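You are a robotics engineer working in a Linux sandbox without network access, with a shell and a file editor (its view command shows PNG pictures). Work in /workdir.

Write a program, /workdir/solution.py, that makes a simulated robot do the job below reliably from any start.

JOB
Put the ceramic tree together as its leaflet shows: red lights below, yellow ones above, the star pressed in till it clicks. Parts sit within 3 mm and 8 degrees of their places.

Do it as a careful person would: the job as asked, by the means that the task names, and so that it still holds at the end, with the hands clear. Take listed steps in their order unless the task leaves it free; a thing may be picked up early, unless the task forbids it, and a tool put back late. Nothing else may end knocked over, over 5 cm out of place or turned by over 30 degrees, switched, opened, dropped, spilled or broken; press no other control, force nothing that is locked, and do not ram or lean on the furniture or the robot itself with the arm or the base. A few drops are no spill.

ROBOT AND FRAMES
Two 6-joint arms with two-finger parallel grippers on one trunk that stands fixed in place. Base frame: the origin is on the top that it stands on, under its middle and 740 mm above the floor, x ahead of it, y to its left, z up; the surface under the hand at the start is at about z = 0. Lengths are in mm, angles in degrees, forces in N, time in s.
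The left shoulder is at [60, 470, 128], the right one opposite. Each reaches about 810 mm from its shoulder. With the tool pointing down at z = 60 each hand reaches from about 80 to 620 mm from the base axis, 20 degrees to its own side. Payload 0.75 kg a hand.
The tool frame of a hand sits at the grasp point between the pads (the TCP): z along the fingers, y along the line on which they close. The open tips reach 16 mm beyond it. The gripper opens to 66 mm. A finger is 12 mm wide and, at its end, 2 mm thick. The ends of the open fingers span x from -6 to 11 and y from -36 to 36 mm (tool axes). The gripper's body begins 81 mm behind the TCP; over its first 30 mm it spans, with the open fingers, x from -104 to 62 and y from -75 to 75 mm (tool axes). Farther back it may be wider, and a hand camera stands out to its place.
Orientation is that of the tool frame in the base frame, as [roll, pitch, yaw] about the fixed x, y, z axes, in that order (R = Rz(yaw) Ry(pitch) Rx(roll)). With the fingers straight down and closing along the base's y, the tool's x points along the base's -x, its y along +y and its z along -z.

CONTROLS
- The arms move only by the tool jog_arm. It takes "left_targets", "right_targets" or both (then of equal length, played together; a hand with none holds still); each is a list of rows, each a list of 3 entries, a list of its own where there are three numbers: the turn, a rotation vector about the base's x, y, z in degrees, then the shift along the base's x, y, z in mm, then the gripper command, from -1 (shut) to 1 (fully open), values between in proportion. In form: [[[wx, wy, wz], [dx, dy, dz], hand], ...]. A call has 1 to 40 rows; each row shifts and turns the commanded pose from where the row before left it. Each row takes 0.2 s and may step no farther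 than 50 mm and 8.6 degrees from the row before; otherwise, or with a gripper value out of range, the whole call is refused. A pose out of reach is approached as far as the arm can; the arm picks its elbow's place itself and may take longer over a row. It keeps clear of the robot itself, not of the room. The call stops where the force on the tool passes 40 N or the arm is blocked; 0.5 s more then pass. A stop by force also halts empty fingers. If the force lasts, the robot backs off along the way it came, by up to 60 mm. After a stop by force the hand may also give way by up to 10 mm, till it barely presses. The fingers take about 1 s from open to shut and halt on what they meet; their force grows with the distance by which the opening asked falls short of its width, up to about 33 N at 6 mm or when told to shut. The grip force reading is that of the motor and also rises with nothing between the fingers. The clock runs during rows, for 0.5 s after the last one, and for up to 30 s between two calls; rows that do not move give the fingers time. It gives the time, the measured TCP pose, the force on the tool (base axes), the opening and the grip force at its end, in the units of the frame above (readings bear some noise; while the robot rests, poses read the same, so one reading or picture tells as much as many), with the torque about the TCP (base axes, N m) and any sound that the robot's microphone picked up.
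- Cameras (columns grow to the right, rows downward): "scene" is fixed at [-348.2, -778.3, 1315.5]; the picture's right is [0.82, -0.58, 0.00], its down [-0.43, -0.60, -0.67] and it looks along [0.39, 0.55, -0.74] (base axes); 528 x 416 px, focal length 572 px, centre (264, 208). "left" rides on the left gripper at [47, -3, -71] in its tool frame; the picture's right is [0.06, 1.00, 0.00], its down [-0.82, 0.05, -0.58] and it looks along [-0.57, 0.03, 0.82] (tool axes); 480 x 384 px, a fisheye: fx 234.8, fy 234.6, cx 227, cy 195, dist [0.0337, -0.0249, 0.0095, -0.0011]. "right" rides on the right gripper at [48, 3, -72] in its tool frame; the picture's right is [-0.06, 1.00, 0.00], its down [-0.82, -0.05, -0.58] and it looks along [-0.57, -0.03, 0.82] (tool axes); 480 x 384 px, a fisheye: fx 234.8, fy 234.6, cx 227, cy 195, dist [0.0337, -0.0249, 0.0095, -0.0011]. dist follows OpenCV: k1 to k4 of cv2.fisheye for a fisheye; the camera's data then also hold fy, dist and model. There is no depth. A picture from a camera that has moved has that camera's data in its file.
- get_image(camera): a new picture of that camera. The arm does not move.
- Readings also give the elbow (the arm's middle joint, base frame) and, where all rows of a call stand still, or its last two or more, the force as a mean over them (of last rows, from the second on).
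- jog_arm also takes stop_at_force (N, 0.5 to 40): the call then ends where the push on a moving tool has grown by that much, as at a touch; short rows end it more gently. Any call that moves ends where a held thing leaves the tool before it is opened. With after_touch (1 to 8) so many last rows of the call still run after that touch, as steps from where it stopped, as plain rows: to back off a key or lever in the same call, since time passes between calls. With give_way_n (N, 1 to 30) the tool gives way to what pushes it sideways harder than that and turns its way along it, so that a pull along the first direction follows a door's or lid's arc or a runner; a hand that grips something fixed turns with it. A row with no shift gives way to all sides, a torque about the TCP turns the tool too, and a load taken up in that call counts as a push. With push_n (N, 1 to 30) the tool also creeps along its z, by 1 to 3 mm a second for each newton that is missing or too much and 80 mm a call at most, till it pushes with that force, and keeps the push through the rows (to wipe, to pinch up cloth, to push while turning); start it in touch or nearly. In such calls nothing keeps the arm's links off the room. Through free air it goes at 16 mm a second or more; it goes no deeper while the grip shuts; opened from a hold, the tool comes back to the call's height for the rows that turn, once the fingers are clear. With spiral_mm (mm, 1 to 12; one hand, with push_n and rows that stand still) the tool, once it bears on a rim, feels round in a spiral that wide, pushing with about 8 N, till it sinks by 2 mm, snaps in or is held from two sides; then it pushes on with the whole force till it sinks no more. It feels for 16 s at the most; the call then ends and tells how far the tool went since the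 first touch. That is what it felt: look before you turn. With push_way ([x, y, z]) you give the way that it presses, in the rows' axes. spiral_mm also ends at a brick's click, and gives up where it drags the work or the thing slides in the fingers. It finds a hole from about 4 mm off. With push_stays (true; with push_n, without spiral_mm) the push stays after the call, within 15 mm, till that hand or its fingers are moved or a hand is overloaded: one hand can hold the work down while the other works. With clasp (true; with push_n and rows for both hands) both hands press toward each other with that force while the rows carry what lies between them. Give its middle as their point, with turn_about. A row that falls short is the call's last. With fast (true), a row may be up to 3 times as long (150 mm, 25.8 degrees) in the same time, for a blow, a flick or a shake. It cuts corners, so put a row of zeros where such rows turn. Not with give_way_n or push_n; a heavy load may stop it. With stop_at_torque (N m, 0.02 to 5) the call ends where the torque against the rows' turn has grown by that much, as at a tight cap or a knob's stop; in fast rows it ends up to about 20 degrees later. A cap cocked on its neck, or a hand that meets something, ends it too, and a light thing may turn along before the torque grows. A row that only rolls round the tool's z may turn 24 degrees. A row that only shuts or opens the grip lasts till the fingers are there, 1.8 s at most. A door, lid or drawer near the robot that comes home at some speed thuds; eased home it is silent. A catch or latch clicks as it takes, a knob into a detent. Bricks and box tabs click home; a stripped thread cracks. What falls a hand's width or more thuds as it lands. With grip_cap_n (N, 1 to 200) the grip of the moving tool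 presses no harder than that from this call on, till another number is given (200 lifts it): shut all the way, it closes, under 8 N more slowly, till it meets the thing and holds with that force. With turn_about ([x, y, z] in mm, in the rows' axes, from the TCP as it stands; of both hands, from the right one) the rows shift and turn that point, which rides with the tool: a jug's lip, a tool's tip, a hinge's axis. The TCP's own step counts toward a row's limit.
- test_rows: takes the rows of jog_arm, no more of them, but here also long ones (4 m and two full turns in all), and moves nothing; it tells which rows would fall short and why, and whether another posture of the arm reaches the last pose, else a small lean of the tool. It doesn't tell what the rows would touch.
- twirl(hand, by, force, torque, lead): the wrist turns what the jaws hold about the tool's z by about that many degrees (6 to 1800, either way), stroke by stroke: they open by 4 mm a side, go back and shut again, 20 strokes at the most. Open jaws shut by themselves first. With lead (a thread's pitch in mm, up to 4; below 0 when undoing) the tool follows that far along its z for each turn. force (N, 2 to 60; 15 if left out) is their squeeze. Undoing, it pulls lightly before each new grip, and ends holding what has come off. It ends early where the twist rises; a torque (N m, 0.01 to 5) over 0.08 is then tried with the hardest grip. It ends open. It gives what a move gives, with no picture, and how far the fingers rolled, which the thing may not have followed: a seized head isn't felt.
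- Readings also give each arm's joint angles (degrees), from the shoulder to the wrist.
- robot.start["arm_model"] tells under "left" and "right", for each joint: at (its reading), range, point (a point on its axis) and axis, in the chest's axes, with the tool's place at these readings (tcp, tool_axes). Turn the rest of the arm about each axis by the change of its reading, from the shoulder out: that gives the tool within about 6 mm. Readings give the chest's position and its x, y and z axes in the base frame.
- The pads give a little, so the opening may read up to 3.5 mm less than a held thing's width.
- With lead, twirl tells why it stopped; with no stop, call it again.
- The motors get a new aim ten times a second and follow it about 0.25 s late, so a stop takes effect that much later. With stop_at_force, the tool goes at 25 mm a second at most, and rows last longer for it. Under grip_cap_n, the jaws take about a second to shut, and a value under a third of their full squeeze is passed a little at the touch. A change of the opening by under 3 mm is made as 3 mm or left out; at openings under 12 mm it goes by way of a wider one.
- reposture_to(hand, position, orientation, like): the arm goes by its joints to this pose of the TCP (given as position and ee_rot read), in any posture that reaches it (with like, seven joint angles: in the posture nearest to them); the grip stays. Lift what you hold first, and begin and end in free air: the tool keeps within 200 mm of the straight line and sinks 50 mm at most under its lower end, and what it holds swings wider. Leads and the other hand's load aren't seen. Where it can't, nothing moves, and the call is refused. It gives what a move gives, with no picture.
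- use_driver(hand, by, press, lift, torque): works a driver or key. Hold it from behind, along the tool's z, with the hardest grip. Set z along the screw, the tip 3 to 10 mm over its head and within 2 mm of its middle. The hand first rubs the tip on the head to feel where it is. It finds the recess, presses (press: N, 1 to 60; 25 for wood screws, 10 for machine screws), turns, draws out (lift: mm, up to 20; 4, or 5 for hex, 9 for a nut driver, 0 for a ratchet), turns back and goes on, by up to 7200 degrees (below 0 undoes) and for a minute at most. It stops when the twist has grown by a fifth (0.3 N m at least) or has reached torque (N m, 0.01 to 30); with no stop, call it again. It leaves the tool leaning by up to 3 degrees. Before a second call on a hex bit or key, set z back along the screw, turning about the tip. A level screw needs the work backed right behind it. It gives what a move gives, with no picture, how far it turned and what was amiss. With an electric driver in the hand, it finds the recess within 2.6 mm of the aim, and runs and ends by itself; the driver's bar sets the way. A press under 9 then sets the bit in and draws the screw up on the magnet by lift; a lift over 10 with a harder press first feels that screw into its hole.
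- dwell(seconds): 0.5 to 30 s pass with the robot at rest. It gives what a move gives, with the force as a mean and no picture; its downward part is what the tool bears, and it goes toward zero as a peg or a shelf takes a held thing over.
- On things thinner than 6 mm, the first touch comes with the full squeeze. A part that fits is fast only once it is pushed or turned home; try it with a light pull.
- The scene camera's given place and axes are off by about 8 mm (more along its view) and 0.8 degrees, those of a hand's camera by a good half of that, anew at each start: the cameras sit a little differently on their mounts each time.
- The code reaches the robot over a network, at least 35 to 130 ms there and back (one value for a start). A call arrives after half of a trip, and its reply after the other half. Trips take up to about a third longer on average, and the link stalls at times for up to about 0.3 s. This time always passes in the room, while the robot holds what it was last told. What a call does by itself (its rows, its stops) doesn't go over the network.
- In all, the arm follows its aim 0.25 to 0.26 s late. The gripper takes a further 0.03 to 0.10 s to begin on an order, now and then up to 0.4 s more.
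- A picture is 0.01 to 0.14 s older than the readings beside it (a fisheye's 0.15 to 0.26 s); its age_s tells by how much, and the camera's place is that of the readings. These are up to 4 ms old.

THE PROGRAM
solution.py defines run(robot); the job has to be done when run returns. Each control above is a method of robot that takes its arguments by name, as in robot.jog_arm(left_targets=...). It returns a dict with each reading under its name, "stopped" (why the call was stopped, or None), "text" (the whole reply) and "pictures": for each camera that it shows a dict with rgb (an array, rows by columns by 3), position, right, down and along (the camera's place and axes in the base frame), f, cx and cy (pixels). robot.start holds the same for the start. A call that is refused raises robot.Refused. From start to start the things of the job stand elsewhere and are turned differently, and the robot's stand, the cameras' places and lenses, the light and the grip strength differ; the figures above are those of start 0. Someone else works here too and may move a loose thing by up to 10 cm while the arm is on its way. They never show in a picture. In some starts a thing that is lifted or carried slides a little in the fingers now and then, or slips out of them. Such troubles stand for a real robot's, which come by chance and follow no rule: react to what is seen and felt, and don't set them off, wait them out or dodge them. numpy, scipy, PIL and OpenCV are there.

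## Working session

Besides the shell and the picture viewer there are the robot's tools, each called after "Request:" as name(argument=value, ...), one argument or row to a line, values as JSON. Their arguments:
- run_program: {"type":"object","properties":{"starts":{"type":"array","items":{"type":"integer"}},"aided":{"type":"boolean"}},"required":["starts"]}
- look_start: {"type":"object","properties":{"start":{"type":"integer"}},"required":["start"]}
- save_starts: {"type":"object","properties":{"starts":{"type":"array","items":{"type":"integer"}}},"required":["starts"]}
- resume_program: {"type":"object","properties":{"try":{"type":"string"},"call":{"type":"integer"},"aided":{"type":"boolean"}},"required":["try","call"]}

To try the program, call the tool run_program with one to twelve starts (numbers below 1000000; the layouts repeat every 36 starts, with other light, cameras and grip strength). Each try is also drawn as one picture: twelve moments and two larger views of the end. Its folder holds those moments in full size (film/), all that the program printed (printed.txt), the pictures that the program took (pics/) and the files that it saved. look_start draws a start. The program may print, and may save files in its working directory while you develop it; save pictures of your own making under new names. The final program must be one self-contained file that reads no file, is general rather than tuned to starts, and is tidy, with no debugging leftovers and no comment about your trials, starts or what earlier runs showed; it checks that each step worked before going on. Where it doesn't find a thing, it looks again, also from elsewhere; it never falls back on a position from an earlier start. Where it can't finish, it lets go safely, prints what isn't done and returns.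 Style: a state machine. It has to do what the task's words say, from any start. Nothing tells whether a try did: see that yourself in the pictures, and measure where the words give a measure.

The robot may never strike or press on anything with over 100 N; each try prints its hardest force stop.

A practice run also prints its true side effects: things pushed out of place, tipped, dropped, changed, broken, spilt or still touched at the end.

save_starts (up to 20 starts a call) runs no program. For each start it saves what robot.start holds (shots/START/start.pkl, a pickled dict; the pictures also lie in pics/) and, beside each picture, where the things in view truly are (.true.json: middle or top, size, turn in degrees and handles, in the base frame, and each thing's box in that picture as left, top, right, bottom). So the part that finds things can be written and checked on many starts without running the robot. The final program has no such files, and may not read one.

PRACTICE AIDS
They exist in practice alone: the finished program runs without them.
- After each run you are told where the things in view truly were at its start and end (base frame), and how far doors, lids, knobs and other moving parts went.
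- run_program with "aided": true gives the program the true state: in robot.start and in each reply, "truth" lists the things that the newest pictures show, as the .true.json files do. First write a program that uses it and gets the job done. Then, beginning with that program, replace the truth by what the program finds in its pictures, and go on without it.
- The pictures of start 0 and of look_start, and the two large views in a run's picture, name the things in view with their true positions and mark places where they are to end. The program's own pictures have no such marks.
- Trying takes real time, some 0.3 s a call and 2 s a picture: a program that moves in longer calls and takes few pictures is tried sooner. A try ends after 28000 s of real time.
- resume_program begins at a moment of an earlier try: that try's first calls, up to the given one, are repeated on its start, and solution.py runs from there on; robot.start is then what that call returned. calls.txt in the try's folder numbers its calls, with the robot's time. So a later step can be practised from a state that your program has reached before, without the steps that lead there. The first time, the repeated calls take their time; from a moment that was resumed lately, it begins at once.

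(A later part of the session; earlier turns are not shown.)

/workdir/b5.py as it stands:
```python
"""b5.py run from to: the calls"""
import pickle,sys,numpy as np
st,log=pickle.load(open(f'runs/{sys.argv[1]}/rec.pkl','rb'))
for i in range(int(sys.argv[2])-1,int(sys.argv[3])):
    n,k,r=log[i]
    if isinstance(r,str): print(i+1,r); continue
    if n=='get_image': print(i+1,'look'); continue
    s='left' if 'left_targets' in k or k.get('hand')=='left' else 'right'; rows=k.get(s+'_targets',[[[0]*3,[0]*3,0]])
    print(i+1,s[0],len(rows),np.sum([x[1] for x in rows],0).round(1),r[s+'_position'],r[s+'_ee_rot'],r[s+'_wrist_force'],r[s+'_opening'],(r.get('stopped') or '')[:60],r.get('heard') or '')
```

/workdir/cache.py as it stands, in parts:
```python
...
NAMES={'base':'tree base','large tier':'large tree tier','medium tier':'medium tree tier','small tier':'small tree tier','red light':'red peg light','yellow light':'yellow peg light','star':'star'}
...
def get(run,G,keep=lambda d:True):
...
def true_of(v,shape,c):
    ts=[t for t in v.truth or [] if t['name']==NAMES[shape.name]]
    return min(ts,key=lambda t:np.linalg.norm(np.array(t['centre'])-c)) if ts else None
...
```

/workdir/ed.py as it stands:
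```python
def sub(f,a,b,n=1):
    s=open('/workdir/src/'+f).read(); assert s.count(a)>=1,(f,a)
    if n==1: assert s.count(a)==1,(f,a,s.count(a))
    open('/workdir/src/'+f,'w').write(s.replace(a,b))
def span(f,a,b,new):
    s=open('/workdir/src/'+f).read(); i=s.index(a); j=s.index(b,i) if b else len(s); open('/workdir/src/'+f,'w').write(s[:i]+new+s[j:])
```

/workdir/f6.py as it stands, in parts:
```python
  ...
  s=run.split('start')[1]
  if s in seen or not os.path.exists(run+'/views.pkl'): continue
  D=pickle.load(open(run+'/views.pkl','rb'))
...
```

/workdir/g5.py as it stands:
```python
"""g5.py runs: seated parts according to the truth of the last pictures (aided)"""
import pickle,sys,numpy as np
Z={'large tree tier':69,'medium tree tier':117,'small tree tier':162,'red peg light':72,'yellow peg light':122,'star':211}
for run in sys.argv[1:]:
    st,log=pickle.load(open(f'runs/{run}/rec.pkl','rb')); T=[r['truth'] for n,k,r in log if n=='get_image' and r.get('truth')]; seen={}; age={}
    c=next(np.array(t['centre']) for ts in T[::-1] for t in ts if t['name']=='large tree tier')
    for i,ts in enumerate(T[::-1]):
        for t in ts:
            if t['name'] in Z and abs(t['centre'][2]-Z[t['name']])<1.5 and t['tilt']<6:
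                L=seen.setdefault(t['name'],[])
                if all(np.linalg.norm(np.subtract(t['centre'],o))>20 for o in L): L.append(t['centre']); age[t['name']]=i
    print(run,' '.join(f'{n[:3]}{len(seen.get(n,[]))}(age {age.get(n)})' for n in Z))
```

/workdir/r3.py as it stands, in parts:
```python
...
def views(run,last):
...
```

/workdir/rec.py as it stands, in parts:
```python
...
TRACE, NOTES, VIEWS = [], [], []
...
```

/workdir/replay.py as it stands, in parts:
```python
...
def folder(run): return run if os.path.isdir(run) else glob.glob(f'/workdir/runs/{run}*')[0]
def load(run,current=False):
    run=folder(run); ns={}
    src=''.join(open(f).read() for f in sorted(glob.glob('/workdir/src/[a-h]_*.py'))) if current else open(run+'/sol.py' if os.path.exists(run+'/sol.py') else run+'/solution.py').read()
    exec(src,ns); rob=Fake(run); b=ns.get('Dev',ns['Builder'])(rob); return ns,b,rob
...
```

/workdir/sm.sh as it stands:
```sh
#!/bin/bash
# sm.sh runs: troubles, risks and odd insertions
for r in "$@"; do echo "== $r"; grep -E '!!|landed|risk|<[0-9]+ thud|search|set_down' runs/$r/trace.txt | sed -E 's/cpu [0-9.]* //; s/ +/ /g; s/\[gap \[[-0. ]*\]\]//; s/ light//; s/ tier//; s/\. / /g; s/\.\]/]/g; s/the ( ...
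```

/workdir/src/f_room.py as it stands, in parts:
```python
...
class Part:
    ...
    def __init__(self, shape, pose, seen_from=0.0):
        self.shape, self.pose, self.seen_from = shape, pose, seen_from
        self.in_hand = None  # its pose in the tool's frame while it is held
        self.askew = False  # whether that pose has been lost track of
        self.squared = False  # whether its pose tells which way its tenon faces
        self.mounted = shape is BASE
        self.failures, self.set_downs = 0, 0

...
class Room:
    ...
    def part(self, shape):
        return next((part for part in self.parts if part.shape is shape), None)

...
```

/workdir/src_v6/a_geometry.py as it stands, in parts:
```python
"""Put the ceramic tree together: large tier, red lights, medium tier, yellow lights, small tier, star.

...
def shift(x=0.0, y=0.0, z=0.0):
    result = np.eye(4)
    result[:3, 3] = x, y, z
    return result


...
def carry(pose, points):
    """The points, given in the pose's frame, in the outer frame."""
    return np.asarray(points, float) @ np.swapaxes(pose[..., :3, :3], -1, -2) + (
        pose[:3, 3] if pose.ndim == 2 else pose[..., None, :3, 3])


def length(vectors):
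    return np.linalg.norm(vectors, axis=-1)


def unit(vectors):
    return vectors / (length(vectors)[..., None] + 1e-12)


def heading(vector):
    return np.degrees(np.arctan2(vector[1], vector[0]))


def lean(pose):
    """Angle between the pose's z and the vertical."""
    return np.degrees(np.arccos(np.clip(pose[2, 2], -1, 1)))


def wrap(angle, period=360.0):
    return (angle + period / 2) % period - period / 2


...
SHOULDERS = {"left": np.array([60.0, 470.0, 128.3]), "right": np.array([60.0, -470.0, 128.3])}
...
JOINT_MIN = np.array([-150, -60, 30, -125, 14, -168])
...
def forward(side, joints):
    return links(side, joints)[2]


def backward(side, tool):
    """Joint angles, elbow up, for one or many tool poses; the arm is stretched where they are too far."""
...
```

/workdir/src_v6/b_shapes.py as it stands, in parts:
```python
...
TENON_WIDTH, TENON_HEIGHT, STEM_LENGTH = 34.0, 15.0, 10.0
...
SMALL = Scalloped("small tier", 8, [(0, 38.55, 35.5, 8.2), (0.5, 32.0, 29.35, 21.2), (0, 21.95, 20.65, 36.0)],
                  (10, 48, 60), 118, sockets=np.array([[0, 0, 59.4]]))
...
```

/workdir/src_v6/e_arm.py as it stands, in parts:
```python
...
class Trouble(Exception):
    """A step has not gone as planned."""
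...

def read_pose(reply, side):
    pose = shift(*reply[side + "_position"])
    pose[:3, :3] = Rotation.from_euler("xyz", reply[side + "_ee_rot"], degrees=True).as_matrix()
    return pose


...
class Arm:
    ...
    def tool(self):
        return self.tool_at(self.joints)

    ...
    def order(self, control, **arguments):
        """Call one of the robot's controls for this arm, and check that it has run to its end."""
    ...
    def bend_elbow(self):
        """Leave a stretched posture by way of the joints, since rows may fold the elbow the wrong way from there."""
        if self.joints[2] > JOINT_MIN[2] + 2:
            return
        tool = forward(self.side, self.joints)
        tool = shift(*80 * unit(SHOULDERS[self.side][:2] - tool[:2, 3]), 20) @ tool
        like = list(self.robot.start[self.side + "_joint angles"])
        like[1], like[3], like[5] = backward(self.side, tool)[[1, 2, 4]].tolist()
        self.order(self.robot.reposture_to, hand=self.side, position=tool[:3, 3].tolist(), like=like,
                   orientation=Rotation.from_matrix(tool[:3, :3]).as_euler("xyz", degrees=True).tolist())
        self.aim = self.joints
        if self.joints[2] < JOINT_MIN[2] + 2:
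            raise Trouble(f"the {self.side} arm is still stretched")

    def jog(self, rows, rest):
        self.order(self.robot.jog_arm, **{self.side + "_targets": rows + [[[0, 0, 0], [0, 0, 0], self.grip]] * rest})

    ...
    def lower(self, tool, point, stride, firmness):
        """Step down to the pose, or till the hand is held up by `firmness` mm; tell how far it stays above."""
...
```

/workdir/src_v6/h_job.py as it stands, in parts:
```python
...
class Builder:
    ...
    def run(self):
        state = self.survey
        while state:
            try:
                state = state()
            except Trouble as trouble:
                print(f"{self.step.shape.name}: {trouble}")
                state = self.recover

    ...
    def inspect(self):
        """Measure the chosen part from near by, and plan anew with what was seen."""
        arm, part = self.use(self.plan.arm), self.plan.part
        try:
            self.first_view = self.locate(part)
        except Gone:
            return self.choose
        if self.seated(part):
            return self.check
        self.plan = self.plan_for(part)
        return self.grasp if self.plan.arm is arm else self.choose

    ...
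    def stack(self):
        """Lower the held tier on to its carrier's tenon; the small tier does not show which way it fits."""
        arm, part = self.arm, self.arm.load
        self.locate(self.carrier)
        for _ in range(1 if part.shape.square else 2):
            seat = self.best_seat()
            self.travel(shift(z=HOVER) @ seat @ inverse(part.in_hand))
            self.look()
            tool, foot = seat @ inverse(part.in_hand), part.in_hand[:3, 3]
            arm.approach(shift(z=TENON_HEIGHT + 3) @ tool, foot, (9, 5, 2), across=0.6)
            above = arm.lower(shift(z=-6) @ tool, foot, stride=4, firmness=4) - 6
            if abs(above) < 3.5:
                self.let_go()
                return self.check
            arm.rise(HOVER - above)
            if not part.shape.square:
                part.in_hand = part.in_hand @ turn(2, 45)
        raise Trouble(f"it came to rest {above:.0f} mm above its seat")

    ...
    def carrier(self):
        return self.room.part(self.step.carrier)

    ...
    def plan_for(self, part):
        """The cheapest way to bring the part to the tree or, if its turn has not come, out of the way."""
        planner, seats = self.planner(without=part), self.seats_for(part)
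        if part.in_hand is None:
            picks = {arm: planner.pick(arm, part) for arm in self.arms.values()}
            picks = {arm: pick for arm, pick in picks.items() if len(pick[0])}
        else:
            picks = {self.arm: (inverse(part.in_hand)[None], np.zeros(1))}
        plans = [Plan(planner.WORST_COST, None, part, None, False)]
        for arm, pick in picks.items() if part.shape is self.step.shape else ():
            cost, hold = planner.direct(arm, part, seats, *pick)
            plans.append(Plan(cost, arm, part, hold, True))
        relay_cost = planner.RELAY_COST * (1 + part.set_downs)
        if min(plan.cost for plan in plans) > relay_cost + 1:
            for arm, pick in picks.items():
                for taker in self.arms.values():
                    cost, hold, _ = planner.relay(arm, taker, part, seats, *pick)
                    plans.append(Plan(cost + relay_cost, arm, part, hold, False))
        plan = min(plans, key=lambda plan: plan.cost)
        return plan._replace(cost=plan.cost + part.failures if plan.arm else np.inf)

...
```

View /workdir/tmp/a.png

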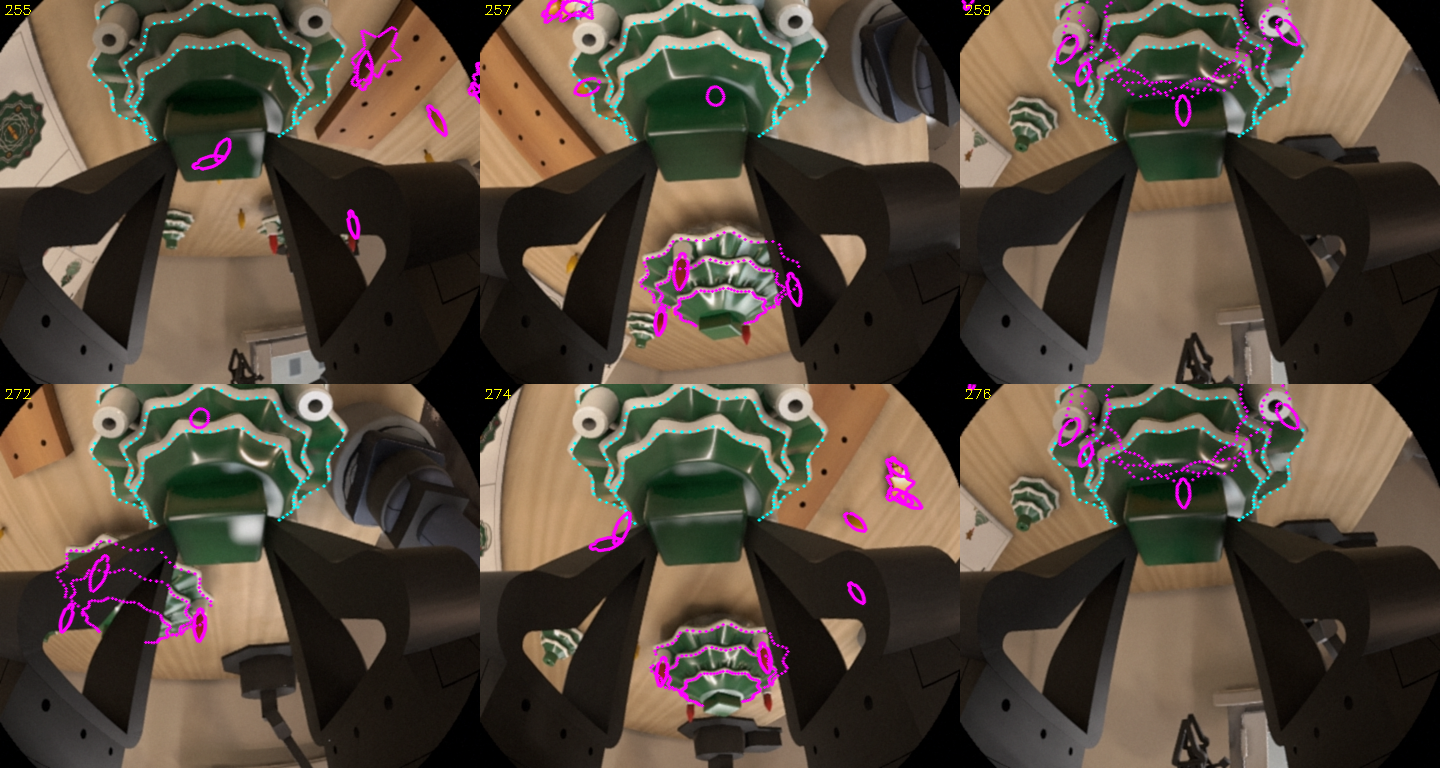

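```bash
cd /workdir && export OMP_NUM_THREADS=1 OPENBLAS_NUM_THREADS=1 && cat > f4.py <<'E'
"""f4.py runs: aiming error of tiers at the hover"""
from cache import *
G=globals(); NOTES=[]; exec(''.join(open(f).read() for f in sorted(glob.glob('src/[a-h]_*.py'))),G)
E=[]
for run in sys.argv[1:]:
  st,log=pickle.load(open(folder(run)+'/rec.pkl','rb')); out=[]
  for v in get(run,G,lambda d:d['by']=='stack'):
    c=[p for s,p,m in v.parts if s is v.step.carrier][0]; p=v.tool@v.in_hand; t=true_of(v,v.load,0); tc=None
    for n,k,r in log[:v.call]:
        if n=='get_image': tc=next((x for x in r['truth'] if x['name']==NAMES[v.step.carrier.name]),tc)
    if t and tc:
        e=(np.array(t['centre'])-tc['centre'])[:2]-(carry(p,(0,0,v.load.height/2))-c[:3,3])[:2]; E.append(length(e))
        y1=wrap(t['yaw']-heading(p[:,0]),90 if v.load is not SMALL else 45); y2=wrap(tc['yaw']-heading(c[:,0]),90)
        out.append(f'{v.load.name[0]}{v.arm.side[0]}{180-lean(v.tool):.0f} {length(e):.1f} y{y1:.0f}/{y2:.0f}')
  print(run[-11:],' | '.join(out))
print('rms',np.sqrt(np.mean(np.square(E))))
E
python3 f4.py $(ls runs | grep ^034); python3 b5.py 034_start111 277 286 | cut -c1-110; python3 - <<'E'
import pickle
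st,log=pickle.load(open('runs/034_start110/rec.pkl','rb'))
for i in (0,2): print(log[i][2]['text'][-330:].replace('\n',' | '), [k for k in log[i][2] if not k.startswith(('left','right'))])
E
```

```text
34_start108 ll4 0.6 y0/0 | ml20 1.5 y-0/-0 | sl1 0.5 y-0/0
34_start109 ll0 0.4 y-0/0 | ml29 1.9 y0/0 | sl1 1.2 y-0/0 | sl1 0.8 y0/0
34_start110 ll0 0.8 y-1/-0 | ml2 0.5 y-1/-1 | sl1 1.4 y-0/-1
34_start111 ll1 1.2 y0/0 | mr30 2.3 y-0/0 | mr30 2.0 y0/0 | mr25 0.5 y-0/1 | sl1 1.9 y0/1 | sl2 2.0 y-0/1
34_start112 ll1 0.8 y0/-1 | ml39 2.8 y0/0 | sl1 2.0 y-1/-0 | sl1 2.9 y-0/-0
34_start113 ll1 1.7 y-0/0 | mr30 0.6 y-0/0 | sl1 0.2 y0/-0
34_start114 ll1 1.0 y-0/0 | ml1 0.8 y-1/-0 | sl1 0.6 y-1/-1 | sl0 2.2 y-1/-1
34_start115 ll1 0.8 y-1/-1 | ml30 2.9 y-0/-0 | sl1 1.1 y-1/-1
34_start116 ll1 0.7 y0/0 | ml20 0.9 y1/-0 | sl12 1.4 y0/0 | sl13 2.7 y1/0
rms 1.5535152234759473
277 r 4 [  3.   -0.9 -10.1] [246.5, 126.4, 177.1] [-180.0, 28.8, -93.2] [5.0, 13.0, -0.3] 33.5  
278 r 2 [-1.5  0.2 -4.4] [246.9, 126.1, 172.7] [-180.0, 28.8, -93.3] [4.5, 12.5, 0.3] 33.5  
279 r 2 [-0.9  0.1 -3.2] [246.7, 125.5, 169.4] [180.0, 28.8, -93.4] [4.3, 13.3, 0.2] 33.5  
280 r 2 [ 0.   0.4 -2.9] [246.6, 125.9, 167.5] [-180.0, 28.9, -93.3] [5.1, 11.3, 0.0] 33.5  
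281 r 2 [ 0.7 -0.1 -3.6] [246.4, 125.8, 165.0] [-179.9, 29.0, -93.3] [4.7, 12.5, 0.5] 33.5  
282 r 2 [-0.9  0.2 -5.2] [246.1, 125.6, 160.8] [-179.9, 29.2, -93.3] [2.0, 4.9, -2.2] 33.5  
283 r 2 [ 2.5 -0.7 -7. ] [246.0, 126.8, 159.0] [-179.9, 29.6, -93.2] [4.1, 13.2, 3.3] 33.5  
284 r 2 [ 0.  0. -4.] [245.6, 127.0, 156.1] [-179.9, 29.8, -93.3] [3.9, 13.4, 1.3] 33.5  
285 r 2 [0.  0.  3.8] [245.4, 126.6, 156.1] [-179.9, 29.7, -93.3] [0.5, 5.1, -2.4] 33.5  
286 r 5 [ 0.1  2.6 30.9] [245.4, 125.9, 197.4] [179.9, 29.9, -93.6] [-4.0, -10.7, -3.9] 33.5  
77.6, -1.8, -179.7] | right_wrist_force: [3.6, 4.8, 4.1] | right_moment: [0.11, -0.12, -0.04] | right_opening: 66.0 | right_finger_force: 0.1 | right_joint angles: [56.5, 54.5, 0.0, 1.9, 0.2, 126.6, 56.3] | right_elbow: [213.8, -236.9, 254.1] | chest position: [-0.0, -0.1, 128.0] | chest axes: [[1.0, 0.0, 0.0], [0.0, 1.0, 0.0], [0.0, 0.0, 1.0]] ['stopped', 'text', 'clock', 'chest position', 'chest axes', 'truth', 'pictures']
] | right_wrist_force: [0.3, 1.0, -1.3] | right_moment: [0.16, -0.07, -0.02] | right_opening: 66.0 | right_finger_force: 0.0 | right_joint angles: [56.6, 23.9, 0.0, 65.4, 0.2, 100.0, 56.3] | right_elbow: [156.9, -323.0, 378.0] | chest position: [-0.0, -0.1, 128.0] | chest axes: [[1.0, 0.0, 0.0], [0.0, 1.0, 0.0], [0.0, 0.0, 1.0]] | stops so far: 1 ['stopped', 'text', 'clock', 'chest position', 'chest axes', 'stops so far', 'truth', 'pictures']
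```

```bash
cd /workdir && export OMP_NUM_THREADS=1 OPENBLAS_NUM_THREADS=1 && python3 - <<'E'
import pickle,glob,numpy as np
out=[]
for run in sorted(glob.glob('runs/03[34]_*')+glob.glob('runs/027_*')):
    st,log=pickle.load(open(run+'/rec.pkl','rb')); V=[d for d in pickle.load(open(run+'/views.pkl','rb'))['views'] if d['by']=='stack' and d['load']=='small tier']
    if len(V)==2:
        s=V[0]['side']; z=[min(r[s+'_position'][2] for n,k,r in log[d['call']:d['call']+14] if n=='jog_arm') for d in V]; out.append(round(z[0]-z[1],1))
print(out)
from ed import *
span('e_arm.py','''        if self.joints[2] > JOINT_MIN[2] + 2:''','''    def jog(''','''        for _ in range(5):
            if self.joints[2] > JOINT_MIN[2] + 2:
                return
            tool = forward(self.side, self.joints)
            tool = shift(*80 * unit(SHOULDERS[self.side][:2] - tool[:2, 3]), 20) @ tool
            like = list(self.robot.start[self.side + "_joint angles"])
            like[1], like[3], like[5] = backward(self.side, tool)[[1, 2, 4]].tolist()
            self.order(self.robot.reposture_to, hand=self.side, position=tool[:3, 3].tolist(), like=like,
                       orientation=Rotation.from_matrix(tool[:3, :3]).as_euler("xyz", degrees=True).tolist())
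            self.aim = self.joints
        raise Trouble(f"the {self.side} arm stays stretched")

''')
E
python3 - <<'E'
import pickle,glob
for f in sorted(glob.glob('/workdir/runs/*/rec.pkl')):
    try: st,log=pickle.load(open(f,'rb'))
    except Exception: continue
    if log and log[0][0]=='reposture_to':
        s=log[0][1]['hand']; print(f[14:27],st[s+'_joint angles'][3],'->',log[0][2][s+'_joint angles'][3] if not isinstance(log[0][2],str) else log[0][2][:30],end='; ')
E
```

```text
[15.3, 14.9, 16.3, 15.6, 17.0, 15.0, 14.8, 14.7, 14.0]
022_start11/r 27.2 -> 61.9; 022_start13/r 9.9 -> 1.9; 023_start13/r 9.9 -> 1.9; 025_start13/r 9.9 -> 1.9; 027_start11/r 27.2 -> 64.1; 028_start11/r 27.2 -> 64.0; 031_start11/r 27.2 -> 64.0; 033_start7/re 29.0 -> 64.6; 034_start110/ 10.5 -> 1.9; 034_start115/ 29.4 -> 64.7; 
```

```bash
cd /workdir && python3 - <<'E'
from ed import *
sub('h_job.py','''            if abs(above) < 3.5:
''','''            if 3.5 < above < TENON_HEIGHT - 3:  # it is on the tenon, and rubs on it
                above = arm.lower(shift(z=-6) @ tool, foot, stride=4, firmness=7) - 6
            NOTES.append(f'[above {above:.1f}]')
            if -3.5 < above < TENON_HEIGHT / 2:
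''')
E
./mk.sh
```

```text
(no output)
```

Request:
run_program(
  starts=[117,118,119,120,121,122,123,124,125],
  aided=true,
)

```text
start 117: the program ran to its end; ended at 983 s after 576 calls; force stops 0; side effects: none; picture: runs/035_start117/film.png
truly, at the start (base frame, mm): tree base middle [335.0, 100.0, 26.0], turned -90.0 degrees; large tree tier middle [238.0, 376.0, 33.0], turned 73.0 degrees; red peg light middle [490.0, 156.0, 19.0], turned -43.0 degrees; red peg light middle [159.0, -149.0, 19.0], turned -137.0 degrees; red peg light middle [456.0, 129.0, 19.0], turned 14.0 degrees; red peg light middle [153.0, -57.0, 19.0], turned 8.0 degrees; medium tree tier middle [451.0, -148.0, 31.0], turned 58.0 degrees; yellow peg light middle [474.0, 45.0, 19.0], turned -15.0 degrees; yellow peg light middle [246.0, 103.0, 19.0], turned 86.0 degrees; yellow peg light middle [422.0, -15.0, 19.0], turned -92.0 degrees; yellow peg light middle [213.0, 41.0, 19.0], turned -87.0 degrees; small tree tier middle [490.0, 252.0, 30.0], turned 127.0 degrees; star middle [340.0, -15.0, 6.0], turned 99.0 degrees; peg block middle [290.0, -125.0, 8.0], turned -90.0 degrees; long brown ray middle [286.0, -366.0, 14.0], turned 88.0 degrees; short teal ray middle [332.0, -380.0, 14.0], turned 88.0 degrees
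truly, at the end (base frame, mm): tree base middle [335.0, 100.0, 26.0], turned -90.0 degrees; large tree tier middle [335.0, 100.0, 69.0], turned 90.0 degrees; red peg light middle [414.0, 99.0, 72.0], turned 29.0 degrees; red peg light middle [256.0, 100.0, 72.0], turned -27.0 degrees; red peg light middle [334.0, 21.0, 72.0], turned 58.0 degrees; red peg light middle [335.0, 179.0, 72.0], turned -81.0 degrees; medium tree tier middle [334.0, 99.0, 117.0], turned -1.0 degrees; yellow peg light middle [371.0, 61.0, 122.0], turned 10.0 degrees; yellow peg light middle [297.0, 137.0, 122.0], turned -126.0 degrees; yellow peg light middle [296.0, 62.0, 122.0], turned -142.0 degrees; yellow peg light middle [372.0, 137.0, 122.0], turned 87.0 degrees; small tree tier middle [334.0, 100.0, 162.0], turned 89.0 degrees; star middle [334.0, 100.0, 211.0], turned 0.0 degrees; short teal ray middle [332.0, -380.0, 14.0], turned 88.0 degrees; long brown ray middle [286.0, -366.0, 14.0], turned 88.0 degrees; clock back middle [366.0, -630.0, 28.0], turned -90.0 degrees
star: the star is not where it was
The tree is put together.

start 118: the program ran to its end; ended at 1003 s after 589 calls; force stops 0; side effects: none; picture: runs/035_start118/film.png
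truly, at the start (base frame, mm): tree base middle [291.0, 136.0, 26.0], turned -94.0 degrees; large tree tier middle [365.0, 350.0, 33.0], turned 88.0 degrees; red peg light middle [149.0, 66.0, 19.0], turned -47.0 degrees; red peg light middle [140.0, 215.0, 19.0], turned 73.0 degrees; red peg light middle [342.0, 33.0, 19.0], turned -149.0 degrees; red peg light middle [185.0, 94.0, 19.0], turned 158.0 degrees; medium tree tier middle [391.0, -62.0, 31.0], turned -89.0 degrees; yellow peg light middle [91.0, 9.0, 19.0], turned -19.0 degrees; yellow peg light middle [125.0, 3.0, 19.0], turned 143.0 degrees; yellow peg light middle [171.0, 197.0, 19.0], turned -175.0 degrees; yellow peg light middle [434.0, 77.0, 19.0], turned 53.0 degrees; small tree tier middle [430.0, 157.0, 30.0], turned -62.0 degrees; star middle [349.0, -195.0, 6.0], turned -141.0 degrees; peg block middle [240.0, -75.0, 8.0], turned -90.0 degrees; long brown ray middle [329.0, -316.0, 14.0], turned 90.0 degrees; long brown ray middle [423.0, -316.0, 14.0], turned 92.0 degrees
truly, at the end (base frame, mm): tree base middle [291.0, 136.0, 26.0], turned -94.0 degrees; large tree tier middle [291.0, 136.0, 69.0], turned -4.0 degrees; red peg light middle [285.0, 58.0, 72.0], turned -16.0 degrees; red peg light middle [370.0, 131.0, 72.0], turned -57.0 degrees; red peg light middle [296.0, 215.0, 72.0], turned -171.0 degrees; red peg light middle [212.0, 142.0, 72.0], turned 133.0 degrees; medium tree tier middle [290.0, 136.0, 117.0], turned -94.0 degrees; yellow peg light middle [250.0, 101.0, 122.0], turned -171.0 degrees; yellow peg light middle [255.0, 176.0, 122.0], turned -56.0 degrees; yellow peg light middle [325.0, 96.0, 122.0], turned 25.0 degrees; yellow peg light middle [330.0,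 171.0, 122.0], turned 29.0 degrees; small tree tier middle [290.0, 136.0, 162.0], turned -94.0 degrees; star middle [290.0, 136.0, 211.0], turned 175.0 degrees; clock back middle [315.0, -580.0, 28.0], turned -90.0 degrees; short teal ray middle [282.0, -330.0, 14.0], turned 88.0 degrees; long brown ray middle [329.0, -316.0, 14.0], turned 90.0 degrees
red light: the stem missed the socket
The tree is put together.

start 119: the program ran to its end; ended at 1064 s after 603 calls; force stops 0; side effects: none; picture: runs/035_start119/film.png
truly, at the start (base frame, mm): tree base middle [286.0, 255.0, 26.0], turned -90.0 degrees; large tree tier middle [267.0, 445.0, 33.0], turned 166.0 degrees; red peg light middle [378.0, 130.0, 19.0], turned 18.0 degrees; red peg light middle [500.0, 213.0, 19.0], turned -164.0 degrees; red peg light middle [198.0, 151.0, 19.0], turned -34.0 degrees; red peg light middle [444.0, -4.0, 19.0], turned -171.0 degrees; medium tree tier middle [468.0, 108.0, 31.0], turned -92.0 degrees; yellow peg light middle [502.0, -57.0, 19.0], turned 10.0 degrees; yellow peg light middle [492.0, 3.0, 19.0], turned 74.0 degrees; yellow peg light middle [217.0, -38.0, 19.0], turned 40.0 degrees; yellow peg light middle [217.0, 94.0, 19.0], turned -153.0 degrees; small tree tier middle [471.0, 390.0, 30.0], turned -45.0 degrees; star middle [386.0, -80.0, 6.0], turned 89.0 degrees; peg block middle [290.0, 25.0, 8.0], turned -90.0 degrees; long brown ray middle [286.0, -216.0, 14.0], turned 88.0 degrees; short teal ray middle [332.0, -230.0, 14.0], turned 88.0 degrees
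truly, at the end (base frame, mm): tree base middle [286.0, 254.0, 26.0], turned -90.0 degrees; large tree tier middle [286.0, 254.0, 69.0], turned -180.0 degrees; red peg light middle [365.0, 255.0, 72.0], turned 9.0 degrees; red peg light middle [286.0, 332.0, 72.0], turned 25.0 degrees; red peg light middle [207.0, 253.0, 72.0], turned 74.0 degrees; red peg light middle [287.0, 175.0, 72.0], turned -81.0 degrees; medium tree tier middle [286.0, 253.0, 117.0], turned -90.0 degrees; yellow peg light middle [324.0, 216.0, 122.0], turned -47.0 degrees; yellow peg light middle [249.0, 291.0, 122.0], turned 103.0 degrees; yellow peg light middle [324.0, 291.0, 122.0], turned -126.0 degrees; yellow peg light middle [249.0, 216.0, 122.0], turned -106.0 degrees; small tree tier middle [287.0, 253.0, 162.0], turned 0.0 degrees; star middle [287.0, 253.0, 211.0], turned 180.0 degrees; clock back middle [365.0, -480.0, 28.0], turned -90.0 degrees; short teal ray middle [332.0, -230.0, 14.0], turned 88.0 degrees; long brown ray middle [286.0, -216.0, 14.0], turned 88.0 degrees
yellow light: the stem missed the socket
The tree is put together.

start 120: the program ran to its end; ended at 946 s after 582 calls; force stops 0; side effects: none; picture: runs/035_start120/film.png
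truly, at the start (base frame, mm): tree base middle [320.0, 245.0, 26.0], turned -89.0 degrees; large tree tier middle [236.0, 443.0, 33.0], turned 5.0 degrees; red peg light middle [171.0, 187.0, 19.0], turned -95.0 degrees; red peg light middle [470.0, 248.0, 19.0], turned 174.0 degrees; red peg light middle [260.0, 142.0, 19.0], turned 143.0 degrees; red peg light middle [463.0, -65.0, 19.0], turned 152.0 degrees; medium tree tier middle [466.0, 71.0, 31.0], turned -104.0 degrees; yellow peg light middle [464.0, 203.0, 19.0], turned 24.0 degrees; yellow peg light middle [146.0, 99.0, 19.0], turned -1.0 degrees; yellow peg light middle [338.0, -170.0, 19.0], turned -178.0 degrees; yellow peg light middle [385.0, -132.0, 19.0], turned -162.0 degrees; small tree tier middle [457.0, 319.0, 30.0], turned 77.0 degrees; star middle [152.0, 2.0, 6.0], turned 127.0 degrees; clock back middle [365.0, -530.0, 28.0], turned -90.0 degrees; short teal ray middle [426.0, -280.0, 14.0], turned 90.0 degrees; short teal ray middle [332.0, -280.0, 14.0], turned 88.0 degrees
truly, at the end (base frame, mm): tree base middle [320.0, 245.0, 26.0], turned -89.0 degrees; large tree tier middle [320.0, 244.0, 69.0], turned -89.0 degrees; red peg light middle [322.0, 166.0, 72.0], turned -7.0 degrees; red peg light middle [241.0, 243.0, 72.0], turned 64.0 degrees; medium tree tier middle [320.0, 245.0, 117.0], turned 2.0 degrees; yellow peg light middle [281.0, 281.0, 122.0], turned -104.0 degrees; yellow peg light middle [283.0, 207.0, 122.0], turned -127.0 degrees; yellow peg light middle [358.0, 209.0, 122.0], turned 44.0 degrees; small tree tier middle [319.0, 245.0, 162.0], turned 2.0 degrees; star middle [319.0, 245.0, 211.0], turned 92.0 degrees; clock back middle [365.0, -530.0,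 28.0], turned -90.0 degrees; short teal ray middle [332.0, -280.0, 14.0], turned 88.0 degrees; long brown ray middle [285.0, -266.0, 14.0], turned 88.0 degrees; long brown ray middle [379.0, -266.0, 14.0], turned 90.0 degrees; short teal ray middle [426.0, -280.0, 14.0], turned 90.0 degrees; ray rest middle [400.0, -275.0, 5.0], turned -90.0 degrees
large tier: it has swung in the fingers
medium tier: it has swung in the fingers
yellow light: the stem missed the socket
star: the stem missed the socket
The tree is put together.

start 121: the program ran to its end; ended at 994 s after 599 calls; force stops 0; side effects: none; picture: runs/035_start121/film.png
truly, at the start (base frame, mm): tree base middle [301.0, 250.0, 26.0], turned -96.0 degrees; large tree tier middle [351.0, 490.0, 33.0], turned 69.0 degrees; red peg light middle [181.0, -25.0, 19.0], turned -29.0 degrees; red peg light middle [171.0, 222.0, 19.0], turned -156.0 degrees; red peg light middle [393.0, -93.0, 19.0], turned -32.0 degrees; red peg light middle [407.0, 157.0, 19.0], turned 19.0 degrees; medium tree tier middle [464.0, 4.0, 31.0], turned 6.0 degrees; yellow peg light middle [491.0, 303.0, 19.0], turned 37.0 degrees; yellow peg light middle [358.0, -17.0, 19.0], turned -137.0 degrees; yellow peg light middle [452.0, -108.0, 19.0], turned 141.0 degrees; yellow peg light middle [329.0, -201.0, 19.0], turned 9.0 degrees; small tree tier middle [440.0, 238.0, 30.0], turned -176.0 degrees; star middle [127.0, 76.0, 6.0], turned 85.0 degrees; peg block middle [290.0, -25.0, 8.0], turned -90.0 degrees; long brown ray middle [286.0, -266.0, 14.0], turned 88.0 degrees; long brown ray middle [379.0, -266.0, 14.0], turned 90.0 degrees
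truly, at the end (base frame, mm): large tree tier middle [302.0, 250.0, 69.0], turned -6.0 degrees; red peg light middle [380.0, 241.0, 72.0], turned 75.0 degrees; red peg light middle [293.0, 172.0, 72.0], turned -89.0 degrees; red peg light middle [223.0, 259.0, 72.0], turned 17.0 degrees; red peg light middle [310.0, 328.0, 72.0], turned -49.0 degrees; medium tree tier middle [302.0, 249.0, 117.0], turned -6.0 degrees; yellow peg light middle [344.0, 282.0, 122.0], turned -23.0 degrees; yellow peg light middle [261.0, 216.0, 122.0], turned -77.0 degrees; yellow peg light middle [269.0, 290.0, 122.0], turned 138.0 degrees; yellow peg light middle [336.0, 208.0, 122.0], turned -51.0 degrees; small tree tier middle [303.0, 249.0, 162.0], turned 84.0 degrees; star middle [303.0, 249.0, 211.0], turned -4.0 degrees; clock back middle [365.0, -530.0, 28.0], turned -90.0 degrees; short teal ray middle [332.0, -280.0, 14.0], turned 88.0 degrees; long brown ray middle [286.0, -266.0, 14.0], turned 88.0 degrees; long brown ray middle [379.0, -266.0, 14.0], turned 90.0 degrees
large tier: the small tier is not where it was
star: it has swung in the fingers
The tree is put together.

start 122: the program ran to its end; ended at 929 s after 547 calls; force stops 0; side effects: none; picture: runs/035_start122/film.png
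truly, at the start (base frame, mm): tree base middle [210.0, 74.0, 26.0], turned -105.0 degrees; large tree tier middle [197.0, 263.0, 33.0], turned -91.0 degrees; red peg light middle [340.0, -135.0, 19.0], turned -27.0 degrees; red peg light middle [109.0, -107.0, 19.0], turned 60.0 degrees; red peg light middle [322.0, 45.0, 19.0], turned 5.0 degrees; red peg light middle [342.0, 10.0, 19.0], turned 159.0 degrees; medium tree tier middle [444.0, -101.0, 31.0], turned -164.0 degrees; yellow peg light middle [344.0, 118.0, 19.0], turned -78.0 degrees; yellow peg light middle [504.0, 85.0, 19.0], turned -145.0 degrees; yellow peg light middle [175.0, -75.0, 19.0], turned -158.0 degrees; yellow peg light middle [431.0, 153.0, 19.0], turned -163.0 degrees; small tree tier middle [353.0, 199.0, 30.0], turned -88.0 degrees; star middle [298.0, -271.0, 6.0], turned 150.0 degrees; peg block middle [290.0, -125.0, 8.0], turned -90.0 degrees; long brown ray middle [379.0, -366.0, 14.0], turned 90.0 degrees; long brown ray middle [285.0, -366.0, 14.0], turned 88.0 degrees
truly, at the end (base frame, mm): tree base middle [210.0, 74.0, 26.0], turned -105.0 degrees; large tree tier middle [210.0, 74.0, 69.0], turned -105.0 degrees; red peg light middle [190.0, -2.0, 72.0], turned -101.0 degrees; red peg light middle [286.0, 54.0, 72.0], turned -30.0 degrees; red peg light middle [230.0, 150.0, 72.0], turned 49.0 degrees; red peg light middle [134.0, 94.0, 72.0], turned -63.0 degrees; medium tree tier middle [210.0, 74.0, 117.0], turned -106.0 degrees; yellow peg light middle [164.0, 48.0, 122.0], turned 85.0 degrees; yellow peg light middle [257.0, 100.0, 122.0], turned 75.0 degrees; yellow peg light middle [236.0, 28.0, 122.0], turned -170.0 degrees; yellow peg light middle [184.0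, 120.0, 122.0], turned 49.0 degrees; small tree tier middle [210.0, 74.0, 162.0], turned 164.0 degrees; star middle [210.0, 74.0, 211.0], turned 73.0 degrees; short teal ray middle [332.0, -380.0, 14.0], turned 88.0 degrees; long brown ray middle [285.0, -366.0, 14.0], turned 88.0 degrees; clock back middle [365.0, -630.0, 28.0], turned -90.0 degrees
The tree is put together.

start 123: the program ran to its end; ended at 933 s after 533 calls; force stops 0; side effects: none; picture: runs/035_start123/film.png
truly, at the start (base frame, mm): tree base middle [190.0, 296.0, 26.0], turned 54.0 degrees; large tree tier middle [267.0, 540.0, 33.0], turned 155.0 degrees; red peg light middle [356.0, 308.0, 19.0], turned 112.0 degrees; red peg light middle [108.0, 72.0, 19.0], turned 178.0 degrees; red peg light middle [373.0, 270.0, 19.0], turned 14.0 degrees; red peg light middle [66.0, 63.0, 19.0], turned -26.0 degrees; medium tree tier middle [488.0, 68.0, 31.0], turned -76.0 degrees; yellow peg light middle [280.0, 171.0, 19.0], turned -9.0 degrees; yellow peg light middle [447.0, 237.0, 19.0], turned 89.0 degrees; yellow peg light middle [217.0, -33.0, 19.0], turned -174.0 degrees; yellow peg light middle [306.0, 211.0, 19.0], turned -47.0 degrees; small tree tier middle [467.0, 429.0, 30.0], turned -77.0 degrees; star middle [372.0, 88.0, 6.0], turned 164.0 degrees; clock back middle [365.0, -480.0, 28.0], turned -90.0 degrees; clock leaflet middle [674.0, -510.0, 133.0], turned -90.0 degrees; short teal ray middle [426.0, -230.0, 14.0], turned 90.0 degrees
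truly, at the end (base frame, mm): large tree tier middle [190.0, 295.0, 69.0], turned 54.0 degrees; red peg light middle [235.0, 359.0, 72.0], turned 28.0 degrees; red peg light middle [254.0, 249.0, 72.0], turned -36.0 degrees; red peg light middle [126.0, 342.0, 72.0], turned 66.0 degrees; medium tree tier middle [190.0, 295.0, 117.0], turned -124.0 degrees; yellow peg light middle [179.0, 348.0, 122.0], turned 6.0 degrees; yellow peg light middle [242.0, 305.0, 122.0], turned 36.0 degrees; small tree tier middle [189.0, 295.0, 162.0], turned -34.0 degrees; star middle [189.0, 295.0, 211.0], turned -33.0 degrees; clock back middle [365.0, -480.0, 28.0], turned -90.0 degrees; clock dial middle [445.0, -715.0, 7.0], turned -115.0 degrees; short teal ray middle [332.0, -230.0, 14.0], turned 88.0 degrees; long brown ray middle [285.0, -216.0, 14.0], turned 88.0 degrees; long brown ray middle [379.0, -216.0, 14.0], turned 90.0 degrees; short teal ray middle [426.0, -230.0, 14.0], turned 90.0 degrees; ray rest middle [400.0, -225.0, 5.0], turned -90.0 degrees
red light: cannot make out the large tier under it
The tree is put together.

start 124: the program ran to its end; ended at 1027 s after 542 calls; force stops 0; side effects: none; picture: runs/035_start124/film.png
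truly, at the start (base frame, mm): tree base middle [231.0, 168.0, 26.0], turned -87.0 degrees; large tree tier middle [256.0, 488.0, 33.0], turned -50.0 degrees; red peg light middle [363.0, -27.0, 19.0], turned -154.0 degrees; red peg light middle [378.0, 270.0, 19.0], turned -56.0 degrees; red peg light middle [303.0, 295.0, 19.0], turned 23.0 degrees; red peg light middle [284.0, -155.0, 19.0], turned -112.0 degrees; medium tree tier middle [469.0, 129.0, 31.0], turned -43.0 degrees; yellow peg light middle [328.0, 109.0, 19.0], turned -38.0 degrees; yellow peg light middle [298.0, 326.0, 19.0], turned -95.0 degrees; yellow peg light middle [444.0, 0.0, 19.0], turned 64.0 degrees; small tree tier middle [505.0, 461.0, 30.0], turned -109.0 degrees; star middle [368.0, -107.0, 6.0], turned -69.0 degrees; clock back middle [365.0, -530.0, 28.0], turned -90.0 degrees; short teal ray middle [426.0, -280.0, 14.0], turned 90.0 degrees; short teal ray middle [332.0, -280.0, 14.0], turned 88.0 degrees; long brown ray middle [379.0, -266.0, 14.0], turned 90.0 degrees
truly, at the end (base frame, mm): large tree tier middle [231.0, 167.0, 69.0], turned 3.0 degrees; red peg light middle [152.0, 164.0, 72.0], turned -137.0 degrees; red peg light middle [227.0, 246.0, 72.0], turned 89.0 degrees; red peg light middle [310.0, 172.0, 72.0], turned -107.0 degrees; red peg light middle [235.0, 89.0, 72.0], turned -109.0 degrees; medium tree tier middle [230.0, 168.0, 117.0], turned -87.0 degrees; yellow peg light middle [269.0, 132.0, 122.0], turned 145.0 degrees; yellow peg light middle [195.0, 128.0, 122.0], turned -171.0 degrees; yellow peg light middle [191.0, 203.0, 122.0], turned -169.0 degrees; small tree tier middle [231.0, 167.0, 162.0], turned 93.0 degrees; star middle [231.0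, 167.0, 211.0], turned 3.0 degrees; clock back middle [365.0, -530.0, 28.0], turned -90.0 degrees; short teal ray middle [332.0, -280.0, 14.0], turned 88.0 degrees; long brown ray middle [285.0, -266.0, 14.0], turned 88.0 degrees; long brown ray middle [379.0, -266.0, 14.0], turned 90.0 degrees; short teal ray middle [426.0, -280.0, 14.0], turned 90.0 degrees
The tree is put together.

start 125: the program ran to its end; ended at 897 s after 541 calls; force stops 0; side effects: none; picture: runs/035_start125/film.png
truly, at the start (base frame, mm): tree base middle [222.0, 298.0, 26.0], turned -101.0 degrees; large tree tier middle [293.0, 536.0, 33.0], turned 0.0 degrees; red peg light middle [362.0, 159.0, 19.0], turned -177.0 degrees; medium tree tier middle [460.0, 87.0, 31.0], turned 166.0 degrees; yellow peg light middle [352.0, 5.0, 19.0], turned 142.0 degrees; yellow peg light middle [355.0, 111.0, 19.0], turned 102.0 degrees; yellow peg light middle [458.0, -62.0, 19.0], turned -47.0 degrees; small tree tier middle [488.0, 420.0, 30.0], turned -157.0 degrees; star middle [350.0, 218.0, 6.0], turned 151.0 degrees; clock back middle [365.0, -480.0, 28.0], turned -90.0 degrees; clock leaflet middle [674.0, -510.0, 133.0], turned -90.0 degrees; short teal ray middle [426.0, -230.0, 14.0], turned 90.0 degrees; short teal ray middle [332.0, -230.0, 14.0], turned 88.0 degrees; long brown ray middle [379.0, -216.0, 14.0], turned 90.0 degrees; ray rest middle [400.0, -225.0, 5.0], turned -90.0 degrees; clock dial middle [445.0, -715.0, 7.0], turned -115.0 degrees
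truly, at the end (base frame, mm): large tree tier middle [222.0, 298.0, 69.0], turned 169.0 degrees; red peg light middle [237.0, 375.0, 72.0], turned 103.0 degrees; red peg light middle [207.0, 220.0, 72.0], turned 160.0 degrees; red peg light middle [300.0, 283.0, 72.0], turned -119.0 degrees; red peg light middle [145.0, 313.0, 72.0], turned -2.0 degrees; medium tree tier middle [222.0, 298.0, 117.0], turned 169.0 degrees; yellow peg light middle [192.0, 342.0, 122.0], turned 20.0 degrees; yellow peg light middle [266.0, 328.0, 122.0], turned 90.0 degrees; yellow peg light middle [252.0, 255.0, 122.0], turned 106.0 degrees; small tree tier middle [222.0, 298.0, 162.0], turned 169.0 degrees; star middle [222.0, 298.0, 211.0], turned -11.0 degrees; clock back middle [365.0, -480.0, 28.0], turned -90.0 degrees; clock dial middle [445.0, -715.0, 7.0], turned -115.0 degrees; short teal ray middle [332.0, -230.0, 14.0], turned 88.0 degrees; long brown ray middle [285.0, -216.0, 14.0], turned 88.0 degrees; long brown ray middle [379.0, -216.0, 14.0], turned 90.0 degrees
red light: cannot tell how it lies in the fingers
The tree is put together.
```

```bash
cd /workdir && export OMP_NUM_THREADS=1 OPENBLAS_NUM_THREADS=1 && python3 g5.py $(ls runs | grep ^035) | sed 's/(age [0-9])//g' | cut -c10- | tr '\n' ';'; echo; ./sm.sh $(ls runs | grep ^035) | grep -vE '^[0-9.]+:|set_down' | cut -c1-160; grep -ho 'above [-0-9.]*\]' runs/035*/trace.txt | tr -d 'above]' | tr -d '\n'
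```

```text
117 lar1 med1 sma1 red4 yel4 sta1;118 lar1 med1 sma1 red4 yel4 sta1;119 lar1 med1 sma1 red4 yel4 sta1;120 lar1 med1 sma1 red4 yel4 sta1;121 lar1 med1 sma1 red4 yel4 sta1;122 lar1 med1 sma1 red4 yel4 sta1;123 lar1 med1 sma1 red4 yel4 sta1;124 lar1 med1 sma1 red4 yel4 sta1;125 lar1 med1 sma1 red4 yel4 sta1;
== 035_start117
 502 grasp star left cost 0.7 at [408 469 67] !! the star is not where it was
== 035_start118
 169 insert red left cost 3.1 at [371 133 95] [in 1.4 -0.4] [in 4.0 -2.7] [farther -1.2] !! the stem missed the socket
== 035_start119
 289 insert yellow left cost 3.1 at [333 290 142] [in 2.2 -1.9] [farther -1.0] !! the stem missed the socket
== 035_start120
 43 grasp large left cost 0.0 at [244 441 112] !! it has swung in the fingers
 246 stack medium left cost 0.1 at [236 397 120] !! it has swung in the fingers
 373 insert yellow left cost 4.3 at [363 287 142] [in 2.0 -3.2] [farther 1.0] !! the stem missed the socket
 527 insert star left cost 0.8 at [320 260 234] [in -0.8 0.1] [farther 0.2] !! the stem missed the socket
== 035_start121
 33 grasp large left cost 6.2 at [442 236 110] !! the small tier is not where it was
 547 grasp star left cost 0.8 at [146 76 63] !! it has swung in the fingers
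== 035_start122
== 035_start123
 195 insert red left cost 4.1 at [136 228 106] !! cannot make out the large under it
== 035_start124
== 035_start125
 112 grasp red left cost 2.2 at [358 163 69] !! cannot tell how it lies in the fingers
 311 insert yellow left cost 5.6 at [190 344 182] [risk 14] [in 2.1 -0.2] [in 4.3 -0.3] [in 7.0 -0.0] [slope 0.8 range 1.3 seen 1.9]
 -0.4 0.3 -2.4 -1.4 0.2 -2.7 -1.1 -0.5 -0.9 -0.6 0.4 -2.2 -0.9 0.4 -1.8 -1.1 -0.2 -1.9 -2.1 -2.3 -1.8 -1.2 -0.6 13.9 -1.6 -1.4 -1.7 -3.0
```

```bash
cd /workdir && python3 - <<'E'
from ed import *
sub('h_job.py',"if -3.5 < above < TENON_HEIGHT / 2:","if -5 < above < TENON_HEIGHT / 2:")
sub('f_room.py',"self.failures, self.set_downs = 0, 0","self.inspections, self.failures, self.set_downs = 0, 0, 0")
sub('h_job.py','''        self.plan = self.plan_for(part)
        return self.grasp''','''        part.inspections += 1
        self.plan = self.plan_for(part)
        return self.grasp''')
sub('h_job.py','''        plan = min(plans, key=lambda plan: plan.cost)
        return''','''        change_of_hands = 0.3 * part.inspections
        plan = min(plans, key=lambda plan: plan.cost + change_of_hands * (plan.arm is not self.arm))
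        return''')
sub('h_job.py','''            except Trouble as trouble:
                print(f"{self.step.shape.name}: {trouble}")''','''            except TROUBLES as trouble:
                print(f"{self.step.shape.name}: {trouble}")''')
sub('h_job.py',"except Trouble as trouble:","except TROUBLES as trouble:",n=0)
sub('e_arm.py','''def read_pose(''','''TROUBLES = (Trouble, ValueError, cv2.error)  # the last two come from a fit or a plan that has broken down


def read_pose(''')
E
python3 -c "
import numpy as np; print(issubclass(np.linalg.LinAlgError,ValueError), np.__version__)"; ./mk.sh
```

```text
True 2.3.5
```

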